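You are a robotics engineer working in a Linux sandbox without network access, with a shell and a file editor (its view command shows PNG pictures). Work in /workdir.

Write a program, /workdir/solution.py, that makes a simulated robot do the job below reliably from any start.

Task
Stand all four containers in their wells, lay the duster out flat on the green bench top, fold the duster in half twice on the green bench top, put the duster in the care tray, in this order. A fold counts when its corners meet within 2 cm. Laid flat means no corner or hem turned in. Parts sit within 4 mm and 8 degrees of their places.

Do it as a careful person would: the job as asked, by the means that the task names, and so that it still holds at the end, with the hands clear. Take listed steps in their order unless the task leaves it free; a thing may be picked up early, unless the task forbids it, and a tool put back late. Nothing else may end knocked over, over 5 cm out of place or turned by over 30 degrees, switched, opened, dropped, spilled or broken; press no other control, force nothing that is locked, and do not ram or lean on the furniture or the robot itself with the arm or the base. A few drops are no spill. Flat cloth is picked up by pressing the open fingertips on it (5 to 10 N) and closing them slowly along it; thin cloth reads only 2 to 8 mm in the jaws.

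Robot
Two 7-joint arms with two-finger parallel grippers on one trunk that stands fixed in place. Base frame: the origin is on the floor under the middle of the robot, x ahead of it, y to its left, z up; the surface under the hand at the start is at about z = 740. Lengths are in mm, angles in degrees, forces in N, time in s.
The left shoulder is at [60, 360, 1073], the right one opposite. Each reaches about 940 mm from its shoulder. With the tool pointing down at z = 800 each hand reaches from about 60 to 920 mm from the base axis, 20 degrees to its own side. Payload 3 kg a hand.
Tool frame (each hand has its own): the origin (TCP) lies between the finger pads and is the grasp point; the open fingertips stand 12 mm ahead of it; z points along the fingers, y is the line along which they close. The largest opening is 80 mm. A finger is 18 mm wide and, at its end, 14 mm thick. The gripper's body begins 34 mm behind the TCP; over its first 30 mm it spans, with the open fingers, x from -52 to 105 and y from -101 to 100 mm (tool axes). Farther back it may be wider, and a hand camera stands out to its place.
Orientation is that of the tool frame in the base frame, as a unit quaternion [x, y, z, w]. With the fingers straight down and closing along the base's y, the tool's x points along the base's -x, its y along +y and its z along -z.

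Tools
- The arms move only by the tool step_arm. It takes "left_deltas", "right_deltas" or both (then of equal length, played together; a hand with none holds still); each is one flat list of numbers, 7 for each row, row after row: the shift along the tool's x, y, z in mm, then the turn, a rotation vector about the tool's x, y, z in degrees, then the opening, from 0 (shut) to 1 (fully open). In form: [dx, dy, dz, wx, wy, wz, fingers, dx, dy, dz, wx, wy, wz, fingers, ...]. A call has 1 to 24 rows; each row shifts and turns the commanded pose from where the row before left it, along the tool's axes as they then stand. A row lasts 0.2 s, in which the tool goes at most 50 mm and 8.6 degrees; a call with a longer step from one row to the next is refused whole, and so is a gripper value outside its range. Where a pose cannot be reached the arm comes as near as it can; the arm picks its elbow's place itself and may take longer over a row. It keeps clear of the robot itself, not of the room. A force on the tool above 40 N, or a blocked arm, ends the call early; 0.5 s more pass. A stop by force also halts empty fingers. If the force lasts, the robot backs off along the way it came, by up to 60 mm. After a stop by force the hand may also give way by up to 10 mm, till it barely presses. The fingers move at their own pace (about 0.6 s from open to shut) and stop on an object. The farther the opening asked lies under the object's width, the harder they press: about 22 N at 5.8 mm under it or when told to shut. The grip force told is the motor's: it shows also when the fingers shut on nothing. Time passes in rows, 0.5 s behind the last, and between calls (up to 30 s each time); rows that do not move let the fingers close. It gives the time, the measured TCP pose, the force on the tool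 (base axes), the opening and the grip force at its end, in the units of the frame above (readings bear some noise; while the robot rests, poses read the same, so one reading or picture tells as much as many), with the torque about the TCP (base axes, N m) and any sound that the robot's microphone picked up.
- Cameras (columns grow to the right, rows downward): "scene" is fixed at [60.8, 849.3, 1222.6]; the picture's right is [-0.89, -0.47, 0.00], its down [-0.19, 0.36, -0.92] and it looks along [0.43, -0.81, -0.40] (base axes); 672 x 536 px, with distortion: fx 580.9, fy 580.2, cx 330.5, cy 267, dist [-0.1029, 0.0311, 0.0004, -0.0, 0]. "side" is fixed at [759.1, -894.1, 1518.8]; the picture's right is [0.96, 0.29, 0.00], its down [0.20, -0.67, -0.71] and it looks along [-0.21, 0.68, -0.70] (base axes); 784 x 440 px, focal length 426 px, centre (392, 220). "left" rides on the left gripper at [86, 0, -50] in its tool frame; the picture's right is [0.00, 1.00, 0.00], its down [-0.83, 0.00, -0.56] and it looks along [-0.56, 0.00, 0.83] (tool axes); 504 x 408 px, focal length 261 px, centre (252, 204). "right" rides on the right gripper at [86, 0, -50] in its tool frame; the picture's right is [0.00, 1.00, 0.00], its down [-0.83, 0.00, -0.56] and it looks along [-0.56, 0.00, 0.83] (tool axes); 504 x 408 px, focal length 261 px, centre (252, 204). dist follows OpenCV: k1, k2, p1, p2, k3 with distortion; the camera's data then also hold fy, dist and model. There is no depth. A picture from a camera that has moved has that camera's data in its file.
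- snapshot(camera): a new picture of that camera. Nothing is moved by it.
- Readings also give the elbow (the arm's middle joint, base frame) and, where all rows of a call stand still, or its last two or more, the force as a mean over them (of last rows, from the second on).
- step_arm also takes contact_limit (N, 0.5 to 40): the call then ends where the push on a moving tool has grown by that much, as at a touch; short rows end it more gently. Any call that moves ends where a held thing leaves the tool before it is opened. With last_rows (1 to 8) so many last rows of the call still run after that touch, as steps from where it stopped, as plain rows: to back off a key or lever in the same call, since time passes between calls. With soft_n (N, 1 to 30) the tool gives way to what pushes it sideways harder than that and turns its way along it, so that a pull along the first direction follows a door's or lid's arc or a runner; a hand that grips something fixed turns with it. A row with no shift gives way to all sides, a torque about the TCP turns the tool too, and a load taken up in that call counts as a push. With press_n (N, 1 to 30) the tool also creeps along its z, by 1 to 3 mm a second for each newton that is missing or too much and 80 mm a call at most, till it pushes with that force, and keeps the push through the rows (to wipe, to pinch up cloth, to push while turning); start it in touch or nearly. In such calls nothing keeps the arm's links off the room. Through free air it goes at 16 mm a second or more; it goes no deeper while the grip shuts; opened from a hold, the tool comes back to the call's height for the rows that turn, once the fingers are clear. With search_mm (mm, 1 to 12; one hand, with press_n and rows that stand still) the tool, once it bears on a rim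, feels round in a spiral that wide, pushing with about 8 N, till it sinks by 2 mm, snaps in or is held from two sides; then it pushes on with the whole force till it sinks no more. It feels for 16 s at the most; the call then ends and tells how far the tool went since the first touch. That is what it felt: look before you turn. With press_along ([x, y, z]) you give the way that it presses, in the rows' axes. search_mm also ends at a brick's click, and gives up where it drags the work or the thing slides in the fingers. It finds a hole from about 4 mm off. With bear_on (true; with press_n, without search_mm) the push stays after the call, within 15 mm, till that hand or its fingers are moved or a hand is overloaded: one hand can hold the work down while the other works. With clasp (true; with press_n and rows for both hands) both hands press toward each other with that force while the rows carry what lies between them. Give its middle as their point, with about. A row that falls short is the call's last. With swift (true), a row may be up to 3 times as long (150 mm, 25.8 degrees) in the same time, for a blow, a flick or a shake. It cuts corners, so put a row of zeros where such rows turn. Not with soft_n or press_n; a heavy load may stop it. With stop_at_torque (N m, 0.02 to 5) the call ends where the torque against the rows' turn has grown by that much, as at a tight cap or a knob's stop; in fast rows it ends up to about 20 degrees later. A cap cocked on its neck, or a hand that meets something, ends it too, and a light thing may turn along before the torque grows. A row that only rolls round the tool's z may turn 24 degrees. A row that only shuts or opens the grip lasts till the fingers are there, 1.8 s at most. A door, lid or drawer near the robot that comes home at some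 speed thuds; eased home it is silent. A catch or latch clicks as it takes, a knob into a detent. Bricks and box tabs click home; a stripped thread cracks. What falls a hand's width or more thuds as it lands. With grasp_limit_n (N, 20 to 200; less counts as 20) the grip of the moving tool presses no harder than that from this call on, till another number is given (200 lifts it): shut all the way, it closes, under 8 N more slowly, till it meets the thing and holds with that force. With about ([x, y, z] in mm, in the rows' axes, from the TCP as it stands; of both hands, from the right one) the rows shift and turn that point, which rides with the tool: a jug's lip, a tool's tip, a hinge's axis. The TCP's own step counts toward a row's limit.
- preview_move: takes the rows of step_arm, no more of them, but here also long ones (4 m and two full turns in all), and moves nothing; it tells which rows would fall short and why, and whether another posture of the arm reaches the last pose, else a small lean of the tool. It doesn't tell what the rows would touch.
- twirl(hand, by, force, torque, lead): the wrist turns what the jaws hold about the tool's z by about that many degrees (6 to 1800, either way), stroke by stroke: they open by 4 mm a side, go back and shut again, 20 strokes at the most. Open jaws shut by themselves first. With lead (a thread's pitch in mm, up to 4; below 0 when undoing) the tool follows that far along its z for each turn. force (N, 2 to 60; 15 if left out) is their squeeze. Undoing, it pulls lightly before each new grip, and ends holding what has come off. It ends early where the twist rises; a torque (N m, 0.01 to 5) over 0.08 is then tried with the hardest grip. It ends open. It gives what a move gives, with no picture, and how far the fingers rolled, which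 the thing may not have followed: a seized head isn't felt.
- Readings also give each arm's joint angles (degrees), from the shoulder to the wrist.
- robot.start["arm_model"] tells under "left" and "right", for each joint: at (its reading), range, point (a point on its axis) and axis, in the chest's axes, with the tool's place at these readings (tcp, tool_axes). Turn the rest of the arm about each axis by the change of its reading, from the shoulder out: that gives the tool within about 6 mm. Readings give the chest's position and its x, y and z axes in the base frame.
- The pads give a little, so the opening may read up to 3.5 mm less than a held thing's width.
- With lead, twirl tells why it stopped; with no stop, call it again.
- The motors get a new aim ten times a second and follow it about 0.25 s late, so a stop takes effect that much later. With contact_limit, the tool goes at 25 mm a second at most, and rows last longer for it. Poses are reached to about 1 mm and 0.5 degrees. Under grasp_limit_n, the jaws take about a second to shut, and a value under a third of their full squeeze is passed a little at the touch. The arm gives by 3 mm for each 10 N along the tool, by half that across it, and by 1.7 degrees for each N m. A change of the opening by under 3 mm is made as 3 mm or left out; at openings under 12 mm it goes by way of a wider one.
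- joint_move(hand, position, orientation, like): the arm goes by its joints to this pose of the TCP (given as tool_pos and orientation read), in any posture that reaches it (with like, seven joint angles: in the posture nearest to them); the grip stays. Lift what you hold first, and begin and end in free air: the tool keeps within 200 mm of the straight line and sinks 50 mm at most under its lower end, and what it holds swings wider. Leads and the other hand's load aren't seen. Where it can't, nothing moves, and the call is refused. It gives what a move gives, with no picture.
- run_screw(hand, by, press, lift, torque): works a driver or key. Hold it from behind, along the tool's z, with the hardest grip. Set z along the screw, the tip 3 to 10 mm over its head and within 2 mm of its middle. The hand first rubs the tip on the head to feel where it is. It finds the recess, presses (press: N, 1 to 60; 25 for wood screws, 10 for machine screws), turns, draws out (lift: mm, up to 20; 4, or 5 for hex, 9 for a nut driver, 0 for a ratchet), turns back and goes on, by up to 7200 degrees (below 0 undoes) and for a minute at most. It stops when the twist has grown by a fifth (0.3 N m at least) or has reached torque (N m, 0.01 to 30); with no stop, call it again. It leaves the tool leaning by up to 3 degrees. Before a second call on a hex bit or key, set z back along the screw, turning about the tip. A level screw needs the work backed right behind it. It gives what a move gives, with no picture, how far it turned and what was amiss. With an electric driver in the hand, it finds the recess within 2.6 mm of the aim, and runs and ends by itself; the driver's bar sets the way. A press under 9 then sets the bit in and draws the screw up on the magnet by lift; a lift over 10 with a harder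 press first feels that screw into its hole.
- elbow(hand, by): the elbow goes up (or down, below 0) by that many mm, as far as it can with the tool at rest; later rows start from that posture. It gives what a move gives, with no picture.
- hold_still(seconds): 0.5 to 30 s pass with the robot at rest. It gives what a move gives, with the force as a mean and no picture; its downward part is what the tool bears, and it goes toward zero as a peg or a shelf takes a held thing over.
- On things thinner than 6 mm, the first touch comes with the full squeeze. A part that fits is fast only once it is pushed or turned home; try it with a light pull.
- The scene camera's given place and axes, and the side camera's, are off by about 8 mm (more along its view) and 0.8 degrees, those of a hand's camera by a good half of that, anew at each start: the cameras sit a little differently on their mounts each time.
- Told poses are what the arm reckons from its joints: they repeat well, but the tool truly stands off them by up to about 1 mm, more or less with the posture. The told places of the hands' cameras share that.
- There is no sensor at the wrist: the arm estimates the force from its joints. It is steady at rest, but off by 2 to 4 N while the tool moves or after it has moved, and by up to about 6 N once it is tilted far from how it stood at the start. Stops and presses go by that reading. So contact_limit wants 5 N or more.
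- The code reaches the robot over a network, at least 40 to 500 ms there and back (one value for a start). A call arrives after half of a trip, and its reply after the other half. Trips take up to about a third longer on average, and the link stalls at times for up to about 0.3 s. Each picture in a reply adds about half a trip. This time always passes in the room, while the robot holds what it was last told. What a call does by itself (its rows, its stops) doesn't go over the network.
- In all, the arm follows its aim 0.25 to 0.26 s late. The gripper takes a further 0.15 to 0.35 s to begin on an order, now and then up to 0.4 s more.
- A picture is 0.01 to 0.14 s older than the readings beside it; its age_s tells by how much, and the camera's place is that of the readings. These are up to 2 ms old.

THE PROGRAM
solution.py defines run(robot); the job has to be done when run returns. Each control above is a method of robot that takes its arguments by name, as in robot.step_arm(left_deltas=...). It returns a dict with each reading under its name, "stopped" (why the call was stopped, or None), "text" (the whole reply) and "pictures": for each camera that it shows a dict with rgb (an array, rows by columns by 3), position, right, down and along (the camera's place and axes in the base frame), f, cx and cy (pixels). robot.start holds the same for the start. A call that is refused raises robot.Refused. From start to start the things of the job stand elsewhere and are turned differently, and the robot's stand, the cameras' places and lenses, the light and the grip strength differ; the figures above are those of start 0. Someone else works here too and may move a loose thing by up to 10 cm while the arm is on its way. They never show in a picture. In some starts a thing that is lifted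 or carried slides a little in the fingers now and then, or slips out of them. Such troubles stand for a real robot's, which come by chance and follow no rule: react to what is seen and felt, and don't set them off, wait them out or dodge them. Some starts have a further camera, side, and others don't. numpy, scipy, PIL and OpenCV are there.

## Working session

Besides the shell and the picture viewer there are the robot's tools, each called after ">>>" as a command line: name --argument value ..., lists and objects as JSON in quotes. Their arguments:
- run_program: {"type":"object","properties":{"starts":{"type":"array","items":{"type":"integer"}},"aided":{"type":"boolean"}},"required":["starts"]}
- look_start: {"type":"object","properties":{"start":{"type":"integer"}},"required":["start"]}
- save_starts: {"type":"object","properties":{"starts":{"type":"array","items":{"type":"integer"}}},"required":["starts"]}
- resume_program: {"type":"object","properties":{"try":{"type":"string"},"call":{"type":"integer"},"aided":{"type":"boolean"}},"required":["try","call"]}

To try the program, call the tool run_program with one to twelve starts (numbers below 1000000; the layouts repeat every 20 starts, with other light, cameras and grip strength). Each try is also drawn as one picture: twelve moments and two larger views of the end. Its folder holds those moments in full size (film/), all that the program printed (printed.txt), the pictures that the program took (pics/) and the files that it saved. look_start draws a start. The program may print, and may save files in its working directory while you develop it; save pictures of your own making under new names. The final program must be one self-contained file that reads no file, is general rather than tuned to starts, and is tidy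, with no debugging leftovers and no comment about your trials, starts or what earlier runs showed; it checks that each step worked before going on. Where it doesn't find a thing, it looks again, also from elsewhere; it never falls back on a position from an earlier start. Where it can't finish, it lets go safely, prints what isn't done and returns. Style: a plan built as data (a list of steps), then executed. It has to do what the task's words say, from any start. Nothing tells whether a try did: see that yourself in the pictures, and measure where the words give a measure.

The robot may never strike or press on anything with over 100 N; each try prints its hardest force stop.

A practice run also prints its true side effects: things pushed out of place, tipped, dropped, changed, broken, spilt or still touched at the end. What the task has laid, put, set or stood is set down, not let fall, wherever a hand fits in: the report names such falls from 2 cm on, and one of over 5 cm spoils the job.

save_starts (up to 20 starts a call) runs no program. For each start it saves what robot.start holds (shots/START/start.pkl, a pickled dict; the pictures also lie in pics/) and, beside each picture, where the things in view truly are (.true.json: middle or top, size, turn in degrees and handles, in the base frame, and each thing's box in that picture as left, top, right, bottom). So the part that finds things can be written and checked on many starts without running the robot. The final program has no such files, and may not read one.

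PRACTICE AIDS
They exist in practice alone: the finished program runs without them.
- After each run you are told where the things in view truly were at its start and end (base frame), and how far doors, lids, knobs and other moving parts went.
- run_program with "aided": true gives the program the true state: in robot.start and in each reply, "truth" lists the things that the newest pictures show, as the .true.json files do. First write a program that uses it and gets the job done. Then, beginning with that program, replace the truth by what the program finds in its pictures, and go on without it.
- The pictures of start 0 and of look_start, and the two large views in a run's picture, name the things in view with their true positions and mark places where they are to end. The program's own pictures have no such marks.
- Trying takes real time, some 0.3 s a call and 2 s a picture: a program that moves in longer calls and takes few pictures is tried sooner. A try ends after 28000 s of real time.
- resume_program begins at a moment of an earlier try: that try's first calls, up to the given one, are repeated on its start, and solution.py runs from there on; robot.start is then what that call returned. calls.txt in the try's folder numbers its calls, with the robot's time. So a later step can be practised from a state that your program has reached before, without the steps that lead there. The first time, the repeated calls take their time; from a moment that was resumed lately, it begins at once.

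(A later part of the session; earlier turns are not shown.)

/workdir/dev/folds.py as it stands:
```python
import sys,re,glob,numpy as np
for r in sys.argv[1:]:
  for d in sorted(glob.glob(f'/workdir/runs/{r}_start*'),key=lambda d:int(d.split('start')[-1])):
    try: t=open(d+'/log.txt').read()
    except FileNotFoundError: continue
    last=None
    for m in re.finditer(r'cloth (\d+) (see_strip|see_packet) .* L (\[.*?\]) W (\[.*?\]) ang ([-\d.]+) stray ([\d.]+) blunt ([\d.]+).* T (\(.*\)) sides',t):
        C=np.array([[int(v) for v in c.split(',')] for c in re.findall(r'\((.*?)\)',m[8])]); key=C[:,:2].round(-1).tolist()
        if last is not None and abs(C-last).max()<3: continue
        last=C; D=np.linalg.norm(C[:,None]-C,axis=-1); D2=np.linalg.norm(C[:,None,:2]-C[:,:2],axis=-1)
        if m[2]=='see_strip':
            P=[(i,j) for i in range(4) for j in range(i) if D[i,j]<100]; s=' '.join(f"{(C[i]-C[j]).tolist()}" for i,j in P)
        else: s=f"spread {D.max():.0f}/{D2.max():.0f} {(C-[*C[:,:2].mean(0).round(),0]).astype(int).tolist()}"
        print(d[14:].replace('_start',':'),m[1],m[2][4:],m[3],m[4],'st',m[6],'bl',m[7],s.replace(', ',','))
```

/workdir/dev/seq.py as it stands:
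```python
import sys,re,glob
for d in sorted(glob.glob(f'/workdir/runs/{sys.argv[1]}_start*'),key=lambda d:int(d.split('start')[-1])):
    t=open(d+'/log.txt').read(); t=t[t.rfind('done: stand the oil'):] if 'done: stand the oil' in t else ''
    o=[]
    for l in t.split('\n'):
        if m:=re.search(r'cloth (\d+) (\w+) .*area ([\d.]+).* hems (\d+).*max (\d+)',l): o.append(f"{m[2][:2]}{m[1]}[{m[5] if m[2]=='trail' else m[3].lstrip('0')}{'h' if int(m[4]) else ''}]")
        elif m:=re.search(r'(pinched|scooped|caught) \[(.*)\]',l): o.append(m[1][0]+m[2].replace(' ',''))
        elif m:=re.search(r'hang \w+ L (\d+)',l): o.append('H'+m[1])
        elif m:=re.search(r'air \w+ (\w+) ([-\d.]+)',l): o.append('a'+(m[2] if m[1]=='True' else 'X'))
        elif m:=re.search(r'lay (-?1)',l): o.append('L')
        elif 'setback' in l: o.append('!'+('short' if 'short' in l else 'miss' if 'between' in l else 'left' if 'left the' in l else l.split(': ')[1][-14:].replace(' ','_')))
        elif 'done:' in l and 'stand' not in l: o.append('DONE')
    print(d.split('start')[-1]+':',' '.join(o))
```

>>> run_program --starts '[0,1,4,5,6,7,9,10,11,12,14,18]' --aided true

```text
start 0: the program ran to its end; ended at 920 s after 393 calls; force stops 0; side effects: none; picture: runs/078_start0/film.png
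truly, at the start (base frame, mm): light oil bottle middle [456.0, 219.0, 790.0], turned 82.0 degrees; metal polish pot middle [644.0, 215.0, 766.0], turned 172.0 degrees; grease tub middle [714.0, 143.0, 770.0], turned -115.0 degrees; wax stick middle [619.0, 290.0, 771.0], turned -155.0 degrees; duster middle [683.0, -21.0, 762.0], its own corners [[680.0, -34.0, 741.0], [673.0, 83.0, 741.0], [684.0, 33.0, 828.0], [671.0, -164.0, 743.0]], 22% lying open; green bench top top [660.0, -35.0, 740.0], turned 90.0 degrees; care tray top [554.0, -350.0, 748.0], turned 90.0 degrees; care tray middle [585.0, -350.0, 754.0], turned -90.0 degrees; light switch rocker middle [934.0, 250.0, 1193.0], turned to 7.0 degrees (shut -7.0, open 7.0)
truly, at the end (base frame, mm): light oil bottle middle [700.0, -264.0, 798.0], turned 157.0 degrees; metal polish pot middle [701.0, -326.0, 774.0], turned -128.0 degrees; grease tub middle [701.0, -389.0, 778.0], turned -38.0 degrees; wax stick middle [702.0, -441.0, 779.0], turned -95.0 degrees; duster middle [550.0, -352.0, 752.0], its own corners [[482.0, -428.0, 753.0], [476.0, -423.0, 752.0], [474.0, -423.0, 751.0], [476.0, -423.0, 749.0]], 27% lying open; green bench top top [660.0, -35.0, 740.0], turned 90.0 degrees; care tray top [554.0, -350.0, 748.0], turned 90.0 degrees; care tray middle [585.0, -350.0, 754.0], turned -90.0 degrees
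truly, parts that move: light switch rocker turns from -7 (shut) to 7 (open) degrees: 7 at the start, 7 to 7 on the way, 7 at the end; door lever turns from 0 (shut) to 40 (open) degrees: -0 at the start, -0 to -0 on the way, -0 at the end
last done: check the wells and take the hands; setbacks 1; end 920s real 1197s cpu 27

start 1: the program ran to its end; ended at 824 s after 372 calls; force stops 0; side effects: none; picture: runs/078_start1/film.png
truly, at the start (base frame, mm): light oil bottle middle [851.0, -31.0, 790.0], turned 176.0 degrees; metal polish pot middle [637.0, 99.0, 766.0], turned 54.0 degrees; grease tub middle [544.0, 158.0, 770.0], turned -142.0 degrees; wax stick middle [774.0, 178.0, 771.0], turned 126.0 degrees; duster middle [619.0, -190.0, 760.0], its own corners [[599.0, -209.0, 741.0], [644.0, -82.0, 760.0], [607.0, -130.0, 815.0], [544.0, -329.0, 741.0]], 28% lying open; green bench top top [710.0, -185.0, 740.0], turned 90.0 degrees; care tray top [604.0, -500.0, 748.0], turned 90.0 degrees; care tray middle [635.0, -500.0, 754.0], turned -90.0 degrees
truly, at the end (base frame, mm): light oil bottle middle [752.0, -414.0, 798.0], turned -111.0 degrees; metal polish pot middle [751.0, -477.0, 774.0], turned 114.0 degrees; grease tub middle [751.0, -539.0, 778.0], turned -80.0 degrees; wax stick middle [752.0, -589.0, 779.0], turned -173.0 degrees; duster middle [599.0, -507.0, 752.0], its own corners [[527.0, -582.0, 751.0], [533.0, -585.0, 751.0], [535.0, -582.0, 749.0], [531.0, -580.0, 753.0]], 27% lying open; green bench top top [710.0, -185.0, 740.0], turned 90.0 degrees; care tray top [604.0, -500.0, 748.0], turned 90.0 degrees; care tray middle [635.0, -500.0, 754.0], turned -90.0 degrees
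truly, parts that move: light switch rocker turns from -7 (shut) to 7 (open) degrees: 7 at the start, 7 to 7 on the way, 7 at the end; door lever turns from 0 (shut) to 40 (open) degrees: -0 at the start, -0 to -0 on the way, -0 at the end
last done: check the wells and take the hands; setbacks 1; end 824s real 1122s cpu 27

start 4: the program ran to its end; ended at 1323 s after 561 calls; force stops 0; side effects: ca cloth is still touched; picture: runs/078_start4/film.png
truly, at the start (base frame, mm): light oil bottle middle [764.0, 28.0, 790.0], turned -125.0 degrees; metal polish pot middle [679.0, 311.0, 766.0], turned -30.0 degrees; grease tub middle [585.0, 169.0, 770.0], turned 25.0 degrees; wax stick middle [575.0, 347.0, 771.0], turned -132.0 degrees; duster middle [690.0, -43.0, 760.0], its own corners [[676.0, -68.0, 741.0], [673.0, 66.0, 742.0], [662.0, -48.0, 817.0], [657.0, -173.0, 741.0]], 23% lying open; green bench top top [660.0, -35.0, 740.0], turned 90.0 degrees; care tray top [554.0, -350.0, 748.0], turned 90.0 degrees; care tray middle [585.0, -350.0, 754.0], turned -90.0 degrees
truly, at the end (base frame, mm): light oil bottle middle [702.0, -265.0, 798.0], turned -65.0 degrees; metal polish pot middle [702.0, -326.0, 774.0], turned 30.0 degrees; grease tub middle [701.0, -389.0, 778.0], turned 87.0 degrees; wax stick middle [702.0, -440.0, 779.0], turned -72.0 degrees; duster middle [613.0, 10.0, 748.0], its own corners [[678.0, 80.0, 744.0], [695.0, 56.0, 774.0], [636.0, 75.0, 763.0], [680.0, 81.0, 741.0]], 22% lying open; green bench top top [660.0, -35.0, 740.0], turned 90.0 degrees; care tray top [554.0, -350.0, 748.0], turned 90.0 degrees; care tray middle [585.0, -350.0, 754.0], turned -90.0 degrees
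truly, parts that move: light switch rocker turns from -7 (shut) to 7 (open) degrees: 7 at the start, 7 to 7 on the way, 7 at the end; door lever turns from 0 (shut) to 40 (open) degrees: -0 at the start, -0 to -0 on the way, -0 at the end
TIME
last done: fold the duster in half; setbacks 3; end 1322s real 1906s cpu 38

start 5: the program ran to its end; ended at 1252 s after 594 calls; force stops 1, the hardest at 40 N; side effects: ca cloth is still touched; picture: runs/078_start5/film.png
truly, at the start (base frame, mm): light oil bottle middle [650.0, 103.0, 790.0], turned 170.0 degrees; metal polish pot middle [525.0, 107.0, 766.0], turned 38.0 degrees; grease tub middle [454.0, 193.0, 770.0], turned -146.0 degrees; wax stick middle [626.0, 253.0, 771.0], turned 136.0 degrees; duster middle [581.0, -127.0, 760.0], its own corners [[589.0, -156.0, 741.0], [545.0, -22.0, 756.0], [478.0, -142.0, 755.0], [600.0, -272.0, 741.0]], 29% lying open; green bench top top [610.0, -85.0, 740.0], turned 90.0 degrees; care tray top [504.0, -400.0, 748.0], turned 90.0 degrees; light switch rocker middle [883.0, 200.0, 1193.0], turned to 7.0 degrees (shut -7.0, open 7.0); care tray middle [535.0, -400.0, 754.0], turned -90.0 degrees
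truly, at the end (base frame, mm): light oil bottle middle [651.0, -314.0, 798.0], turned -131.0 degrees; metal polish pot middle [651.0, -375.0, 774.0], turned 96.0 degrees; grease tub middle [650.0, -439.0, 778.0], turned -87.0 degrees; wax stick middle [651.0, -489.0, 779.0], turned -164.0 degrees; duster middle [537.0, -2.0, 742.0], its own corners [[406.0, -161.0, 741.0], [670.0, -160.0, 741.0], [669.0, 159.0, 742.0], [402.0, 156.0, 741.0]], 88% lying open; green bench top top [610.0, -85.0, 740.0], turned 90.0 degrees; care tray top [504.0, -400.0, 748.0], turned 90.0 degrees; care tray middle [535.0, -400.0, 754.0], turned -90.0 degrees
truly, parts that move: light switch rocker turns from -7 (shut) to 7 (open) degrees: 7 at the start, 7 to 7 on the way, 7 at the end; door lever turns from 0 (shut) to 40 (open) degrees: -0 at the start, -0 to -0 on the way, -0 at the end
TIME
last done: lay the duster flat; setbacks 1; end 1252s real 1904s cpu 38

start 6: the program ran to its end; ended at 754 s after 386 calls; force stops 0; side effects: none; picture: runs/078_start6/film.png
truly, at the start (base frame, mm): light oil bottle middle [471.0, 353.0, 790.0], turned -15.0 degrees; metal polish pot middle [719.0, 236.0, 766.0], turned 93.0 degrees; grease tub middle [542.0, 301.0, 770.0], turned 130.0 degrees; wax stick middle [667.0, 89.0, 771.0], turned 21.0 degrees; duster middle [531.0, -43.0, 762.0], its own corners [[536.0, -38.0, 741.0], [556.0, 53.0, 742.0], [479.0, 22.0, 797.0], [476.0, -145.0, 741.0]], 25% lying open; green bench top top [560.0, -35.0, 740.0], turned 90.0 degrees; care tray top [454.0, -350.0, 748.0], turned 90.0 degrees; light switch rocker middle [834.0, 250.0, 1193.0], turned to 7.0 degrees (shut -7.0, open 7.0); care tray middle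 [485.0, -350.0, 754.0], turned -90.0 degrees
truly, at the end (base frame, mm): light oil bottle middle [601.0, -265.0, 798.0], turned 45.0 degrees; metal polish pot middle [602.0, -327.0, 774.0], turned 124.0 degrees; grease tub middle [601.0, -389.0, 778.0], turned -5.0 degrees; wax stick middle [602.0, -440.0, 779.0], turned 82.0 degrees; duster middle [449.0, -351.0, 752.0], its own corners [[384.0, -428.0, 752.0], [385.0, -430.0, 761.0], [379.0, -427.0, 749.0], [376.0, -427.0, 751.0]], 26% lying open; green bench top top [560.0, -35.0, 740.0], turned 90.0 degrees; care tray top [454.0, -350.0, 748.0], turned 90.0 degrees; care tray middle [485.0, -350.0, 754.0], turned -90.0 degrees
truly, parts that move: light switch rocker turns from -7 (shut) to 7 (open) degrees: 7 at the start, 7 to 7 on the way, 7 at the end
last done: check the wells and take the hands; setbacks 1; end 754s real 1082s cpu 26

start 7: the program ran to its end; ended at 793 s after 406 calls; force stops 0; side effects: none; picture: runs/078_start7/film.png
truly, at the start (base frame, mm): light oil bottle middle [576.0, 304.0, 790.0], turned 157.0 degrees; metal polish pot middle [477.0, 134.0, 766.0], turned -112.0 degrees; grease tub middle [718.0, 325.0, 770.0], turned 40.0 degrees; wax stick middle [462.0, 318.0, 771.0], turned 144.0 degrees; duster middle [722.0, 7.0, 760.0], its own corners [[716.0, -11.0, 741.0], [654.0, 100.0, 761.0], [659.0, -18.0, 784.0], [776.0, -125.0, 741.0]], 25% lying open; green bench top top [660.0, -35.0, 740.0], turned 90.0 degrees; care tray top [554.0, -350.0, 748.0], turned 90.0 degrees; light switch rocker middle [933.0, 250.0, 1193.0], turned to 7.0 degrees (shut -7.0, open 7.0); care tray middle [585.0, -350.0, 754.0], turned -90.0 degrees
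truly, at the end (base frame, mm): light oil bottle middle [701.0, -267.0, 798.0], turned -144.0 degrees; metal polish pot middle [700.0, -328.0, 774.0], turned -52.0 degrees; grease tub middle [700.0, -389.0, 778.0], turned 70.0 degrees; wax stick middle [700.0, -443.0, 779.0], turned -157.0 degrees; duster middle [545.0, -357.0, 752.0], its own corners [[474.0, -433.0, 752.0], [476.0, -433.0, 751.0], [479.0, -431.0, 749.0], [476.0, -433.0, 754.0]], 27% lying open; green bench top top [660.0, -35.0, 740.0], turned 90.0 degrees; care tray top [553.0, -351.0, 748.0], turned 90.0 degrees; care tray middle [584.0, -351.0, 754.0], turned -90.0 degrees
truly, parts that move: light switch rocker turns from -7 (shut) to 7 (open) degrees: 7 at the start, 7 to 7 on the way, 7 at the end; door lever turns from 0 (shut) to 40 (open) degrees: -0 at the start, -0 to -0 on the way, -0 at the end
last done: check the wells and take the hands; setbacks 0; end 793s real 1054s cpu 28

start 9: the program ran to its end; ended at 712 s after 370 calls; force stops 0; side effects: none; picture: runs/078_start9/film.png
truly, at the start (base frame, mm): light oil bottle middle [607.0, 134.0, 790.0], turned 134.0 degrees; metal polish pot middle [459.0, 112.0, 766.0], turned -66.0 degrees; grease tub middle [557.0, 300.0, 770.0], turned 41.0 degrees; wax stick middle [574.0, 221.0, 771.0], turned 73.0 degrees; duster middle [534.0, -99.0, 764.0], its own corners [[530.0, -96.0, 741.0], [477.0, 2.0, 760.0], [475.0, -70.0, 821.0], [551.0, -222.0, 741.0]], 24% lying open; green bench top top [610.0, -85.0, 740.0], turned 90.0 degrees; care tray top [504.0, -400.0, 748.0], turned 90.0 degrees; light switch rocker middle [884.0, 200.0, 1193.0], turned to 7.0 degrees (shut -7.0, open 7.0);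 care tray middle [535.0, -400.0, 754.0], turned -90.0 degrees
truly, at the end (base frame, mm): light oil bottle middle [651.0, -314.0, 798.0], turned -166.0 degrees; metal polish pot middle [651.0, -376.0, 774.0], turned -5.0 degrees; grease tub middle [651.0, -439.0, 778.0], turned 88.0 degrees; wax stick middle [652.0, -490.0, 779.0], turned -152.0 degrees; duster middle [503.0, -400.0, 752.0], its own corners [[437.0, -476.0, 759.0], [438.0, -476.0, 749.0], [436.0, -479.0, 751.0], [433.0, -476.0, 750.0]], 27% lying open; green bench top top [610.0, -85.0, 740.0], turned 90.0 degrees; care tray top [504.0, -400.0, 748.0], turned 90.0 degrees; care tray middle [535.0, -400.0, 754.0], turned -90.0 degrees
truly, parts that move: light switch rocker turns from -7 (shut) to 7 (open) degrees: 7 at the start, 7 to 7 on the way, 7 at the end
last done: check the wells and take the hands; setbacks 1; end 712s real 994s cpu 25

start 10: the program ran to its end; ended at 1170 s after 548 calls; force stops 0; side effects: none; picture: runs/078_start10/film.png
truly, at the start (base frame, mm): light oil bottle middle [566.0, 318.0, 790.0], turned 95.0 degrees; metal polish pot middle [846.0, 338.0, 766.0], turned 124.0 degrees; grease tub middle [640.0, 208.0, 770.0], turned -62.0 degrees; wax stick middle [588.0, 207.0, 771.0], turned 99.0 degrees; duster middle [719.0, -20.0, 766.0], its own corners [[724.0, -31.0, 741.0], [698.0, 58.0, 741.0], [686.0, 34.0, 830.0], [701.0, -147.0, 741.0]], 22% lying open; care tray top [654.0, -350.0, 748.0], turned 90.0 degrees; care tray middle [685.0, -350.0, 754.0], turned -90.0 degrees
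truly, at the end (base frame, mm): light oil bottle middle [801.0, -264.0, 798.0], turned 155.0 degrees; metal polish pot middle [800.0, -326.0, 774.0], turned 169.0 degrees; grease tub middle [801.0, -389.0, 778.0], turned -1.0 degrees; wax stick middle [800.0, -439.0, 779.0], turned 40.0 degrees; duster middle [647.0, -349.0, 752.0], its own corners [[581.0, -428.0, 749.0], [588.0, -426.0, 759.0], [575.0, -425.0, 756.0], [582.0, -429.0, 756.0]], 26% lying open; green bench top top [760.0, -35.0, 740.0], turned 90.0 degrees; care tray top [654.0, -350.0, 748.0], turned 90.0 degrees
truly, parts that move: light switch rocker turns from -7 (shut) to 7 (open) degrees: 7 at the start, 7 to 7 on the way, 7 at the end
last done: check the wells and take the hands; setbacks 4; end 1170s real 1642s cpu 33

start 11: the program ran to its end; ended at 1374 s after 624 calls; force stops 0; side effects: none; picture: runs/078_start11/film.png
truly, at the start (base frame, mm): light oil bottle middle [458.0, 221.0, 790.0], turned 30.0 degrees; metal polish pot middle [669.0, 98.0, 766.0], turned 154.0 degrees; grease tub middle [362.0, 103.0, 770.0], turned 163.0 degrees; wax stick middle [516.0, 335.0, 771.0], turned 111.0 degrees; duster middle [474.0, -82.0, 761.0], its own corners [[478.0, -98.0, 741.0], [426.0, 14.0, 745.0], [416.0, -124.0, 751.0], [545.0, -225.0, 741.0]], 27% lying open; green bench top top [510.0, -85.0, 740.0], turned 90.0 degrees; care tray top [404.0, -400.0, 748.0], turned 90.0 degrees; light switch rocker middle [784.0, 200.0, 1193.0], turned to 7.0 degrees (shut -7.0, open 7.0); care tray middle [435.0, -400.0, 754.0], turned -90.0 degrees
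truly, at the end (base frame, mm): light oil bottle middle [551.0, -315.0, 798.0], turned 89.0 degrees; metal polish pot middle [551.0, -375.0, 774.0], turned -132.0 degrees; grease tub middle [551.0, -439.0, 778.0], turned -135.0 degrees; wax stick middle [552.0, -491.0, 779.0], turned -144.0 degrees; duster middle [407.0, -399.0, 751.0], its own corners [[484.0, -471.0, 751.0], [482.0, -474.0, 752.0], [482.0, -465.0, 755.0], [479.0, -464.0, 749.0]], 26% lying open; green bench top top [510.0, -85.0, 740.0], turned 90.0 degrees; care tray top [404.0, -400.0, 748.0], turned 90.0 degrees; care tray middle [435.0, -400.0, 754.0], turned -90.0 degrees
truly, parts that move: light switch rocker turns from -7 (shut) to 7 (open) degrees: 7 at the start, 7 to 7 on the way, 7 at the end; door lever turns from 0 (shut) to 40 (open) degrees: -0 at the start, -0 to -0 on the way, -0 at the end
TIME
last done: fold the duster in half again; setbacks 7; end 1374s real 1802s cpu 38

start 12: the program ran to its end; ended at 640 s after 331 calls; force stops 0; side effects: none; picture: runs/078_start12/film.png
truly, at the start (base frame, mm): light oil bottle middle [565.0, 244.0, 790.0], turned -10.0 degrees; metal polish pot middle [367.0, 199.0, 766.0], turned 90.0 degrees; grease tub middle [504.0, 181.0, 770.0], turned -98.0 degrees; wax stick middle [670.0, 98.0, 771.0], turned 121.0 degrees; duster middle [566.0, -58.0, 760.0], its own corners [[560.0, -44.0, 741.0], [535.0, 53.0, 762.0], [498.0, -75.0, 753.0], [533.0, -200.0, 741.0]], 26% lying open; green bench top top [560.0, -85.0, 740.0], turned 90.0 degrees; care tray top [454.0, -400.0, 748.0], turned 90.0 degrees; light switch rocker middle [833.0, 200.0, 1193.0], turned to 7.0 degrees (shut -7.0, open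 7.0); care tray middle [485.0, -400.0, 754.0], turned -90.0 degrees
truly, at the end (base frame, mm): light oil bottle middle [600.0, -315.0, 798.0], turned 66.0 degrees; metal polish pot middle [601.0, -376.0, 774.0], turned 152.0 degrees; grease tub middle [601.0, -438.0, 778.0], turned -38.0 degrees; wax stick middle [601.0, -490.0, 779.0], turned -179.0 degrees; duster middle [448.0, -407.0, 752.0], its own corners [[382.0, -483.0, 749.0], [380.0, -483.0, 754.0], [375.0, -483.0, 752.0], [380.0, -485.0, 751.0]], 27% lying open; green bench top top [560.0, -85.0, 740.0], turned 90.0 degrees; care tray top [454.0, -400.0, 748.0], turned 90.0 degrees; care tray middle [485.0, -400.0, 754.0], turned -90.0 degrees
truly, parts that move: light switch rocker turns from -7 (shut) to 7 (open) degrees: 7 at the start, 7 to 7 on the way, 7 at the end; door lever turns from 0 (shut) to 40 (open) degrees: -0 at the start, -0 to -0 on the way, -0 at the end
last done: check the wells and take the hands; setbacks 4; end 640s real 858s cpu 23

start 14: the program ran to its end; ended at 837 s after 421 calls; force stops 0; side effects: none; picture: runs/078_start14/film.png
truly, at the start (base frame, mm): light oil bottle middle [804.0, 47.0, 790.0], turned 71.0 degrees; metal polish pot middle [594.0, 345.0, 766.0], turned 75.0 degrees; grease tub middle [692.0, 174.0, 770.0], turned 90.0 degrees; wax stick middle [595.0, 140.0, 771.0], turned -168.0 degrees; duster middle [601.0, -16.0, 761.0], its own corners [[586.0, -29.0, 741.0], [628.0, 96.0, 749.0], [541.0, -13.0, 754.0], [539.0, -132.0, 741.0]], 23% lying open; green bench top top [660.0, -35.0, 740.0], turned 90.0 degrees; care tray top [554.0, -350.0, 748.0], turned 90.0 degrees; care tray middle [585.0, -350.0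, 754.0], turned -90.0 degrees; light switch rocker middle [934.0, 250.0, 1193.0], turned to 7.0 degrees (shut -7.0, open 7.0)
truly, at the end (base frame, mm): light oil bottle middle [699.0, -265.0, 798.0], turned 159.0 degrees; metal polish pot middle [700.0, -327.0, 774.0], turned 139.0 degrees; grease tub middle [701.0, -388.0, 778.0], turned 165.0 degrees; wax stick middle [702.0, -440.0, 779.0], turned -85.0 degrees; duster middle [548.0, -355.0, 752.0], its own corners [[483.0, -431.0, 754.0], [476.0, -429.0, 751.0], [478.0, -430.0, 751.0], [479.0, -427.0, 749.0]], 27% lying open; green bench top top [660.0, -35.0, 740.0], turned 90.0 degrees; care tray top [553.0, -350.0, 748.0], turned 90.0 degrees; care tray middle [584.0, -350.0, 754.0], turned -90.0 degrees
truly, parts that move: light switch rocker turns from -7 (shut) to 7 (open) degrees: 7 at the start, 7 to 7 on the way, 7 at the end; door lever turns from 0 (shut) to 40 (open) degrees: -0 at the start, -0 to -0 on the way, -0 at the end
last done: check the wells and take the hands; setbacks 4; end 837s real 933s cpu 32

start 18: the program ran to its end; ended at 646 s after 297 calls; force stops 0; side effects: none; picture: runs/078_start18/film.png
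truly, at the start (base frame, mm): light oil bottle middle [756.0, 77.0, 790.0], turned -45.0 degrees; metal polish pot middle [642.0, 225.0, 766.0], turned -124.0 degrees; grease tub middle [446.0, 138.0, 770.0], turned -174.0 degrees; wax stick middle [588.0, -13.0, 771.0], turned 153.0 degrees; duster middle [587.0, -112.0, 762.0], its own corners [[590.0, -110.0, 741.0], [526.0, -20.0, 760.0], [517.0, -166.0, 760.0], [624.0, -250.0, 741.0]], 27% lying open; green bench top top [560.0, -185.0, 740.0], turned 90.0 degrees; care tray top [454.0, -500.0, 748.0], turned 90.0 degrees; care tray middle [485.0, -500.0, 754.0], turned -90.0 degrees; light switch rocker middle [833.0, 100.0, 1193.0], turned to 7.0 degrees (shut -7.0, open 7.0)
truly, at the end (base frame, mm): light oil bottle middle [600.0, -414.0, 798.0], turned 44.0 degrees; metal polish pot middle [601.0, -476.0, 774.0], turned -59.0 degrees; grease tub middle [600.0, -539.0, 778.0], turned -113.0 degrees; wax stick middle [602.0, -590.0, 779.0], turned -147.0 degrees; duster middle [454.0, -503.0, 754.0], its own corners [[393.0, -576.0, 749.0], [452.0, -574.0, 767.0], [373.0, -577.0, 750.0], [387.0, -581.0, 752.0]], 26% lying open; green bench top top [560.0, -185.0, 740.0], turned 90.0 degrees; care tray top [454.0, -500.0, 748.0], turned 90.0 degrees; care tray middle [485.0, -500.0, 754.0], turned -90.0 degrees
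truly, parts that move: light switch rocker turns from -7 (shut) to 7 (open) degrees: 7 at the start, 7 to 7 on the way, 7 at the end; door lever turns from 0 (shut) to 40 (open) degrees: -0 at the start, -0 to -0 on the way, -0 at the end
last done: check the wells and take the hands; setbacks 1; end 646s real 897s cpu 20
```

```bash
cd /workdir; cp -r src dev/src_078; python3 dev/seq.py 078 | cut -c1-1100; grep -H "setback\|STOP" runs/078_*/log.txt | sed 's/runs.078_start//; s/.log.txt//' | cut -c1-200
```

```text
0: fl1[.23] p5.0 H307 a2.0 H371 H372 a2.0 L fl2[.71h] p3.1,3.6 L fl3[.80h] p3.1,3.1 L fl4[.80h] p2.8,3.4 L fl5[.83h] p3.1,3.1 L fl6[.83h] p3.1,2.8 L fl7[.99h] DONE fo8[.99h] p3.1,3.1 se9[.50h] DONE se10[.50h] se11[.50h] s2.8,3.1 fo12[.30] fo13[.29] se14[.25] DONE se15[.25] se16[.25] s5.9 se17[.25] DONE DONE
1: fl1[.27] p7.8 H253 a2.7 H331 a1.9 H345 H342 a3.0 L fl2[.55] p3.5 H368 a1.9 H371 H368 a1.9 L fl3[.68h] p2.9,2.7 L fl4[.99h] DONE fo5[.98h] p2.9,2.7 se6[.50h] DONE se7[.50h] se8[.50h] s3.4,2.6 fo9[.29] fo10[.29] se11[.26] DONE se12[.26] se13[.26] s5.8 se14[.25] DONE DONE
4: fl1[.23] p6.4 H170 a2.8 H303 a2.0 H372 H373 a2.4 L fl2[.55h] fl3[.54h] fl4[.55] p3.2 H367 a2.0 H370 H350 aX H359 aX H363 aX !could_be_taken fl5[.33] p3.6 H321 a2.0 H350 H336 aX H341 aX H344 aX !could_be_taken fl6[.29] p4.0 H267 a2.4 H354 H300 a2.4 L fl7[.61h] p2.4,2.4 L fl8[.90h] p2.4,2.8 L fl9[.99h] fl10[.99h] p2.4,2.8 L fl11[1.00h] DONE fo12[1.00h] p2.4,2.4 se13[.50h] DONE se14[.51h] se15[.50h] s2.8,2.8 fo16[.26] fo17[.49] se18[.23] !folded_in_four fl19[.24]
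5: fl1[.27] p3.5 H334 a2.0 H368 H367 aX H367 a2.6 L fl2[.51h] fl3[.51h] fl4[.51h] p2.6 H378 a2.0 H366 H363 aX H366 aX H365 a2.6 L fl5[.54h] p3.2,2.6 L fl6[.44h] p3.5 H379 a2.0 H364 H361 a2.3 L fl7[.59h] p2.6,2.9 L fl8[1.00h] DONE fo9[1.00h] p3.2,3.2 se10[.51h] DONE se11[.51h] se12[.50h] s5.2,2.9 fo13[.45] fo14[.24] se15[.26] !folded_in_four fl16[.26] p4.9 H294 a3.5 H242 a3.5 H246 a4.6 H234 a5.2 H216 a5.2 H231 a2.9 H292 a2.0 H343 H354 aX H353 a2.3 L fl17[.58h] p2.9,2.9 L fl18[.95h] p2.9,3.2 L fl19[.99h] DONE fo20[.99h]
6: fl1[.24] p7.6 H193 a2.6 H348 H343 aX H341 aX H342 aX !could_be_taken fl2[.26] p2.3 H290 a4.0 H403 H407 a2.0 L fl3[.69h] p2.6,3.0 L fl4[.99h] DONE fo5[.99h] p2.6,2.6 se6[.50h] DONE se7[.50h] se8[.50h] s2.6,2.6 fo9[.30] fo10[.28] se11[.25] DONE se12[.25] se13[.26] s5.3 se14[.25] DONE DONE
7: fl1[.26] p6.1 H221 a2.9 H363 H333 aX H333 a2.2 L fl2[.49h] p2.9 H295 a1.9 H330 a2.2 H334 a1.3 H380 H382 a1.9 L fl3[.64h] p2.9,2.9 L fl4[1.00h] DONE fo5[1.00h] p2.9,2.6 se6[.50h] DONE se7[.51h] se8[.50h] s2.9,2.9 fo9[.30] fo10[.27] se11[.25] DONE se12[.25] se13[.25] s5.8 se14[.25] DONE DONE
9: fl1[.23] p3.5 H331 a2.0 H369 H342 aX H346 aX H315 aX !could_be_taken fl2[.33] p3.5 H365 aX H363 H363 a2.0 L fl3[.55h] p3.1,2.7 L fl4[.93h] p2.7,2.7 L fl5[1.00h] DONE fo6[1.00h] p3.1,3.1 se7[.50h] DONE se8[.50h] se9[.50h] s2.7,2.7 fo10[.26] fo11[.37] se12[.26] DONE se13[.26] se14[.26] s5.5 se15[.25] DONE DONE
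10: fl1[.23] p4.9 H201 a2.1 H332 a1.8 H359 H361 a1.8 L fl2[.63h] fl3[.62h] p3.1,2.9 L fl4[.97h] p2.9,3.1 L fl5[.97h] fl6[.99h] DONE fo7[.99h] p2.9,3.1 se8[.51h] DONE se9[.51h] se10[.50h] s3.1,3.4 !short se11[.29] !folded_in_half fl12[.29] p6.8 !angs_in_a_lump fl13[.18] p3.4 !short fl14[.19] p4.4 H240 a2.6 H311 a2.1 H348 H351 a2.6 L fl15[.66h] p3.9,2.9 L fl16[.86h] fl17[.94h] fl18[.94h] fl19[.96h] p2.9,2.9 L fl20[.98h] DONE fo21[.99h] p2.9,2.9 se22[.51h] DONE se23[.51h] se24[.51h] s2.9,3.1 fo25[.41] fo26[.32h] se27[.26] DONE se28[.26] se29[.25] s4.4 se30[.25] DONE DONE
11: fl1[.26] p3.0 H351 a1.9 H355 H345 a2.4 L fl2[.52] p15.0 H368 a1.9 H363 H365 aX H365 a2.2 L fl3[.52] p3.7 H357 a1.8 H380 H368 aX H368 a2.8 L fl4[.54h] p2.8,3.0 L fl5[.93h] p2.8,2.8 L fl6[.99h] DONE fo7[.99h] p2.8,2.8 se8[.50h] DONE se9[.50h] se10[.50h] s2.4,2.5 fo11[.30] fo12[.26] se13[.25] DONE se14[.25] se15[.25] s4.0 !short se16[.26] !folded_in_four fl17[.25] p2.8 H354 a2.0 H368 H349 a1.9 L fl18[.70h] fl19[.69h] p2.6,2.8 L fl20[.99h] DONE fo21[.99h] p2.8,2.5 se22[.50h] DONE se23[.50h] se24[.50h] s2.8,2.8 fo25[.30] fo26[.26] se27[.25] DONE se28[.25] se29[.25] s5.3 !short se30[.27] se31[.25] s4.5 !short se32[.13] se33[.26] !_nothing_moved DONE
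12: fl1[.26] p2.7 H318 a1.9 H364 H352 a1.9 L fl2[.69h] p3.0,2.7 L fl3[.99h] DONE fo4[.99h] p3.0,2.7 se5[.51h] DONE se6[.50h] se7[.51h] s3.0,2.7 fo8[.41] fo9[.39] se10[.25] DONE se11[.25] se12[.26] s5.7 se13[.25] DONE DONE
14: fl1[.23] p3.0 H300 a2.0 H356 H362 a1.8 L fl2[.71h] p3.0,2.5 L fl3[.96h] p2.5,3.0 L fl4[.99h] DONE fo5[.99h] p2.8,3.0 se6[.51h] DONE se7[.51h] se8[.50h] s3.2,2.5 fo9[.29] fo10[.26] se11[.25] DONE se12[.25] se13[.25] s6.0 se14[.25] DONE DONE
18: fl1[.26] p4.8 H303 a1.9 H340 H342 aX H341 a1.9 L fl2[.69h] p3.0,3.0 L fl3[.99h] DONE fo4[.99h] p3.0,2.6 se5[.50h] DONE se6[.50h] se7[.50h] s3.7,2.6 fo8[.48] fo9[.35] se10[.25] DONE se11[.25] se12[.25] s5.9 se13[.25] DONE DONE
0:  217 #120   STOP stopped in row 5 (left hand): the held thing left the tool; the commanded pose is now the measured one [643.3 213.7 899.8] [ 400.7 -519.8 1060.1]
0:  217 #120 == setback in 'stand the polish pot in its well': stopped in row 5 (left hand): the held thing left the tool; the commanded pose is now the measured one
1:  127 #73 == setback in 'stand the grease tub in its well': the fingers missed the grease tub
10:  592 #311 == setback in 'fold the duster in half again': the left hand fell short of [687.  68. 832.]
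10:  620 #320 == setback in 'fold the duster in half again': the duster is not neatly folded in half
10:  650 #332 == setback in 'lay the duster flat': the duster hangs in a lump
10:  704 #351 == setback in 'lay the duster flat': the right hand fell short of [ 788. -171. 1286.]
11:  124 #75 == setback in 'stand the grease tub in its well': the fingers missed the grease tub
11:  888 #424 == setback in 'put the duster in the tray': the right hand fell short of [ 373. -455.  778.]
11:  910 #433 == setback in 'put the duster in the tray': the duster is not neatly folded in four
11: 1269 #576 == setback in 'put the duster in the tray': the right hand fell short of [ 373. -454.  778.]
11: 1341 #607 == setback in 'put the duster in the tray': the right hand fell short of [ 496. -519. 1021.]
11: 1370 #621 == setback in 'put the duster in the tray': row 1 steps farther than a row can; nothing moved
12:   80 #57 == setback in 'stand the grease tub in its well': the grease tub is not where it was
12:  147 #93 == setback in 'stand the polish pot in its well': the fingers missed the polish pot
12:  235 #147   STOP stopped in row 4 (right hand): the held thing left the tool; the commanded pose is now the measured one [ 400.6  519.5 1060.2] [459.6  60.3 904.9]
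12:  235 #147 == setback in 'stand the oil bottle in its well': stopped in row 4 (right hand): the held thing left the tool; the commanded pose is now the measured one
12:  260 #161   STOP stopped in row 4 (right hand): the held thing left the tool; the commanded pose is now the measured one [ 400.1  520.1 1059.9] [458.4  63.5 905.8]
12:  260 #161 == setback in 'stand the oil bottle in its well': stopped in row 4 (right hand): the held thing left the tool; the commanded pose is now the measured one
14:   50 #37   STOP stopped in row 12 (right hand): the held thing left the tool; the commanded pose is now the measured one [ 400.7  519.9 1057.3] [ 673.  -277.2  905.4]
14:   50 #37 == setback in 'stand the wax stick in its well': stopped in row 12 (right hand): the held thing left the tool; the commanded pose is now the measured one
14:   68 #48 == setback in 'stand the wax stick in its well': there is no room to take the wax stick
14:   88 #59 == setback in 'stand the wax stick in its well': there is no room to take the wax stick
14:  159 #97 == setback in 'stand the wax stick in its well': the left hand fell short of [535. 104. 820.]
18:  138 #79   STOP stopped in row 7 (left hand): the held thing left the tool; the commanded pose is now the measured one [459.4  60.1 888.9] [ 399.6 -520.  1059.9]
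18:  138 #79 == setback in 'stand the polish pot in its well': stopped in row 7 (left hand): the held thing left the tool; the commanded pose is now the measured one
4:  669 #317 == setback in 'lay the duster flat': no hem of the hanging duster could be taken
4:  832 #392 == setback in 'lay the duster flat': no hem of the hanging duster could be taken
4: 1179 #514   STOP stopped in row 13 (left hand): the held thing left the tool; the commanded pose is now the measured one [593.3 176.  754.5] [ 590.2 -112.4  754.6]
4: 1291 #553 == setback in 'fold the duster in half again': the duster is not neatly folded in four
5:  557 #293   STOP stopped in row 11 (left hand): the force on the tool passed its limit at 40 N (the readings are from after the [403.1 131.4 752.3] [ 404.  -131.5  754.5]
5:  858 #414 == setback in 'fold the duster in half again': the duster is not neatly folded in four
6:  378 #234 == setback in 'lay the duster flat': no hem of the hanging duster could be taken
6:  583 #318   STOP stopped in row 13 (right hand): the held thing left the tool; the commanded pose is now the measured one [458.6 180.8 754.2] [ 488.1 -103.7  754.7]
7:  158 #100   STOP stopped in row 6 (right hand): it sank and bears again, or is held from two sides; the commanded pose is now t [ 400.4  520.  1059.7] [ 699.5 -389.3  789.7]
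9:  313 #202 == setback in 'lay the duster flat': no hem of the hanging duster could be taken
```

```bash
cd /workdir; python3 dev/folds.py 078 | cut -c1-150
```

```text
078:0 9 strip [158.5 159.4] [319.  315.6] st 3.2 bl 6.0 [4,2,2] [-1,-1,-1]
078:0 11 strip [317.5 319.5] [157.9 158.5] st 3.3 bl 5.8 [2,-5,2] [-2,1,-1]
078:0 14 packet [158.6 158.6] [161.4 158.1] st 1.1 bl 3.1 spread 9/8 [[-5,2,5],[1,-4,4],[3,0,2],[1,2,1]]
078:0 16 packet [162.8 156. ] [158.5 159.7] st 2.5 bl 5.2 spread 10/8 [[-2,-5,0],[3,1,1],[-1,3,-3],[-1,2,-7]]
078:0 17 packet [154.  159.4] [162.3 160.2] st 1.5 bl 6.4 spread 10/9 [[5,-4,13],[-1,1,12],[-3,1,11],[-1,1,9]]
078:1 6 strip [158.5 158.3] [320.1 313.8] st 2.7 bl 5.1 [-1,-4,-1] [5,-4,-4]
078:1 8 strip [312.6 317.4] [157.8 157.9] st 2.4 bl 4.9 [-4,2,-1] [-4,-5,-6]
078:1 11 packet [157.9 161.6] [160.7 158.8] st 1.7 bl 5.8 spread 10/9 [[3,-1,3],[1,3,2],[-3,4,1],[0,-5,5]]
078:1 13 packet [157.6 159.9] [163.6 159.4] st 2.5 bl 7.7 spread 10/9 [[1,3,3],[-3,1,2],[-4,-3,1],[5,0,5]]
078:1 14 packet [162.  157.7] [157.7 159.6] st 1.6 bl 5.3 spread 8/8 [[-5,0,11],[1,-3,11],[3,0,9],[-1,2,13]]
078:4 13 strip [159.6 157.8] [317.4 317.9] st 3.1 bl 5.8 [-1,-4,-2] [-2,3,-5]
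078:4 15 strip [317.8 318. ] [159.7 157.7] st 4.3 bl 8.0 [-4,1,-3] [3,1,-4]
078:4 18 packet [148.8 142. ] [163.4 157.8] st 3.4 bl 5.6 spread 65/61 [[23,5,7],[-19,-5,25],[-33,-7,21],[27,6,1]]
078:5 10 strip [158.8 158.7] [321.7 318.6] st 1.8 bl 3.4 [-2,4,3] [0,4,3]
078:5 12 strip [320.  318.9] [157.9 158.2] st 2.0 bl 2.9 [3,1,3] [0,0,13]
078:5 15 packet [160.8 160. ] [163.1 158.8] st 11.1 bl 13.3 spread 47/46 [[-22,13,10],[-1,-3,1],[3,-2,3],[19,-8,17]]
078:6 6 strip [158.  158.6] [318.6 316.6] st 2.0 bl 4.2 [0,-3,-3] [2,2,0]
078:6 8 strip [318.5 318.9] [157.5 158.4] st 2.9 bl 4.4 [-3,0,-5] [3,-2,0]
078:6 11 packet [158.9 160.7] [160.9 157.3] st 1.6 bl 2.6 spread 11/9 [[-4,-2,4],[-4,-1,8],[2,2,1],[5,0,2]]
078:6 13 packet [161.1 156.8] [161.5 159.7] st 2.6 bl 3.3 spread 12/10 [[2,-3,2],[1,-4,6],[-2,3,-2],[0,6,-1]]
078:6 14 packet [154.9 159.5] [160.7 160.7] st 1.6 bl 4.8 spread 14/9 [[3,0,12],[4,-2,21],[-2,1,9],[-5,1,11]]
078:7 6 strip [158.7 158.6] [319.7 316.1] st 1.7 bl 3.0 [0,-2,-2] [2,-3,-1]
078:7 8 strip [319.2 316.3] [158.2 158.5] st 2.9 bl 3.0 [-1,-1,-2] [-3,-2,-2]
078:7 11 packet [156.6 159.5] [161.2 158.8] st 1.6 bl 2.8 spread 7/5 [[2,0,4],[1,2,3],[-1,2,1],[0,-3,6]]
078:7 13 packet [160.2 158. ] [160.4 157.3] st 1.4 bl 3.3 spread 6/4 [[1,1,3],[-2,0,2],[-2,-1,0],[2,-1,5]]
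078:7 14 packet [154.7 157. ] [158.8 160.7] st 1.4 bl 3.5 spread 6/5 [[-2,-1,12],[0,-1,11],[3,1,9],[0,-1,14]]
078:9 7 strip [158.1 159.2] [319.2 313.4] st 2.7 bl 4.6 [-4,0,2] [1,5,11]
078:9 9 strip [317.  317.9] [157.6 159.1] st 3.7 bl 4.2 [0,3,2] [2,-2,15]
078:9 12 packet [157.8 164.6] [161.1 158.5] st 2.2 bl 7.2 spread 12/6 [[-2,-3,12],[-1,1,1],[0,3,3],[2,-3,2]]
078:9 14 packet [159.9 159.1] [164.9 158.6] st 2.0 bl 8.4 spread 12/8 [[2,-2,11],[-1,0,0],[-4,0,2],[3,3,2]]
078:9 15 packet [160.6 156.9] [159.5 160. ] st 2.0 bl 7.3 spread 10/5 [[1,1,19],[2,1,9],[0,-2,11],[-3,1,10]]
078:10 8 strip [161.2 159.8] [319.3 315.8] st 3.1 bl 5.1 [1,2,-2] [-3,-5,4]
078:10 10 strip [314.7 318.9] [159.4 159.2] st 3.5 bl 6.4 [2,-1,-2] [-4,2,4]
078:10 11 strip [180.3 177.9] [164.1 163.5] st 15.6 bl 19.3 [-8,-2,0] [54,11,-11] [62,13,-11] [27,34,-11] [35,36,-11] [-27,23,0]
078:10 22 strip [158.2 160.4] [322.1 315.4] st 2.6 bl 4.6 [-3,-3,1] [-3,-3,4]
078:10 24 strip [313.4 320.8] [159.4 159.8] st 2.5 bl 4.7 [-3,4,1] [-3,4,4]
078:10 27 packet [156.3 161.7] [159.5 162.2] st 2.3 bl 5.3 spread 16/15 [[2,1,1],[-9,-2,9],[6,-3,5],[0,4,4]]
078:10 29 packet [158.1 161.9] [161.6 157.9] st 1.8 bl 5.5 spread 15/15 [[-1,2,1],[3,-9,8],[4,6,5],[-4,0,4]]
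078:10 30 packet [158.8 157. ] [158.8 159.4] st 1.7 bl 3.8 spread 13/13 [[-1,-1,9],[6,1,19],[-7,2,16],[0,-2,16]]
078:11 8 strip [158.8 157.1] [317.3 317.4] st 1.3 bl 2.6 [-2,-1,1] [-1,-3,1]
078:11 10 strip [315.  316.5] [158.3 156.9] st 1.8 bl 3.8 [0,2,2] [-4,1,1]
078:11 13 packet [157.5 159.2] [159.4 158.3] st 1.8 bl 3.4 spread 10/9 [[2,1,1],[-6,-2,7],[3,-3,6],[-1,3,2]]
078:11 15 packet [161.3 155.7] [159.2 159. ] st 2.4 bl 4.1 spread 18/10 [[1,3,-9],[1,-6,7],[1,4,5],[-1,-1,-9]]
078:11 16 packet [156.1 161.9] [159.1 171.1] st 12.2 bl 6.1 spread 9/9 [[-1,0,1],[5,3,7],[-4,2,6],[1,-4,2]]
078:11 22 strip [158.4 157.8] [317.2 317.5] st 2.1 bl 4.1 [-3,2,-2] [2,3,-1]
078:11 24 strip [319.5 317.5] [156.6 157.8] st 2.5 bl 3.5 [2,2,-2] [2,-2,-1]
078:11 27 packet [154.5 163.4] [160.  157.4] st 1.2 bl 5.0 spread 12/11 [[0,2,2],[6,-3,3],[-5,0,7],[1,1,1]]
078:11 29 packet [161.5 155. ] [163.6 156. ] st 2.6 bl 3.9 spread 13/12 [[-3,-1,-2],[2,6,1],[-1,-6,3],[0,0,-9]]
078:11 30 packet [165.2 156.5] [162.5 172.7] st 4.8 bl 2.9 spread 13/12 [[0,-3,3],[-6,2,4],[6,1,8],[1,-2,1]]
078:11 31 packet [162.5 155.5] [155.6 157.8] st 3.7 bl 3.5 spread 17/12 [[-1,-2,-4],[-7,2,0],[5,1,8],[1,0,-8]]
078:11 32 packet [151.5 172.8] [ 61.3 106.3] st 11.7 bl 12.5 spread 10/10 [[2,-3,11],[-1,-6,12],[-1,3,15],[-1,4,9]]
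078:12 5 strip [160.2 158.2] [319.2 316.2] st 3.1 bl 5.0 [-2,1,1] [1,0,2]
078:12 7 strip [319.6 319. ] [158.8 157.6] st 2.6 bl 4.7 [2,2,2] [0,0,2]
078:12 10 packet [154.4 165.5] [160.2 157.9] st 2.1 bl 5.8 spread 9/6 [[0,3,1],[-1,-3,7],[3,-2,5],[-1,2,3]]
078:12 12 packet [161.2 157.6] [164.7 157. ] st 2.6 bl 5.2 spread 7/6 [[-2,-1,1],[3,-1,6],[2,3,4],[-2,-1,2]]
078:12 13 packet [159.9 156.7] [157.  161.4] st 1.6 bl 3.8 spread 8/7 [[3,1,9],[1,1,14],[-4,1,12],[1,-1,11]]
078:14 6 strip [159.9 160.3] [317.6 317.7] st 2.8 bl 5.3 [1,1,3] [3,-2,-2]
078:14 8 strip [316.7 316.7] [159.4 159.3] st 3.6 bl 5.1 [0,0,3] [-1,-3,-2]
078:14 11 packet [158.3 163.8] [158.5 158.4] st 2.3 bl 5.1 spread 11/11 [[-7,-1,6],[4,-2,3],[1,3,3],[0,1,1]]
078:14 13 packet [160.6 156.3] [163.  159.4] st 1.7 bl 5.0 spread 11/11 [[2,-6,4],[2,5,2],[-3,2,0],[0,1,-1]]
078:14 14 packet [158.2 157.8] [160.4 158.9] st 2.4 bl 6.6 spread 8/7 [[4,-2,14],[-3,0,11],[-1,-1,11],[0,2,9]]
078:18 5 strip [159.2 157.7] [319.4 316.3] st 1.8 bl 2.5 [-4,1,1] [0,3,3]
078:18 7 strip [318.3 318.5] [158.2 157.6] st 3.1 bl 2.5 [0,4,4] [3,0,3]
078:18 10 packet [152.  165.3] [161.5 155.7] st 4.6 bl 7.6 spread 82/81 [[9,6,1],[-51,-15,17],[28,2,4],[12,7,3]]
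078:18 12 packet [161.5 155.3] [165.6 151.9] st 5.3 bl 6.9 spread 82/81 [[-4,11,-1],[6,-53,15],[2,28,6],[-5,13,2]]
078:18 13 packet [165.  150.6] [159.4 161.8] st 3.9 bl 6.8 spread 81/79 [[-8,1,9],[51,3,27],[-28,0,10],[-14,-4,12]]
```

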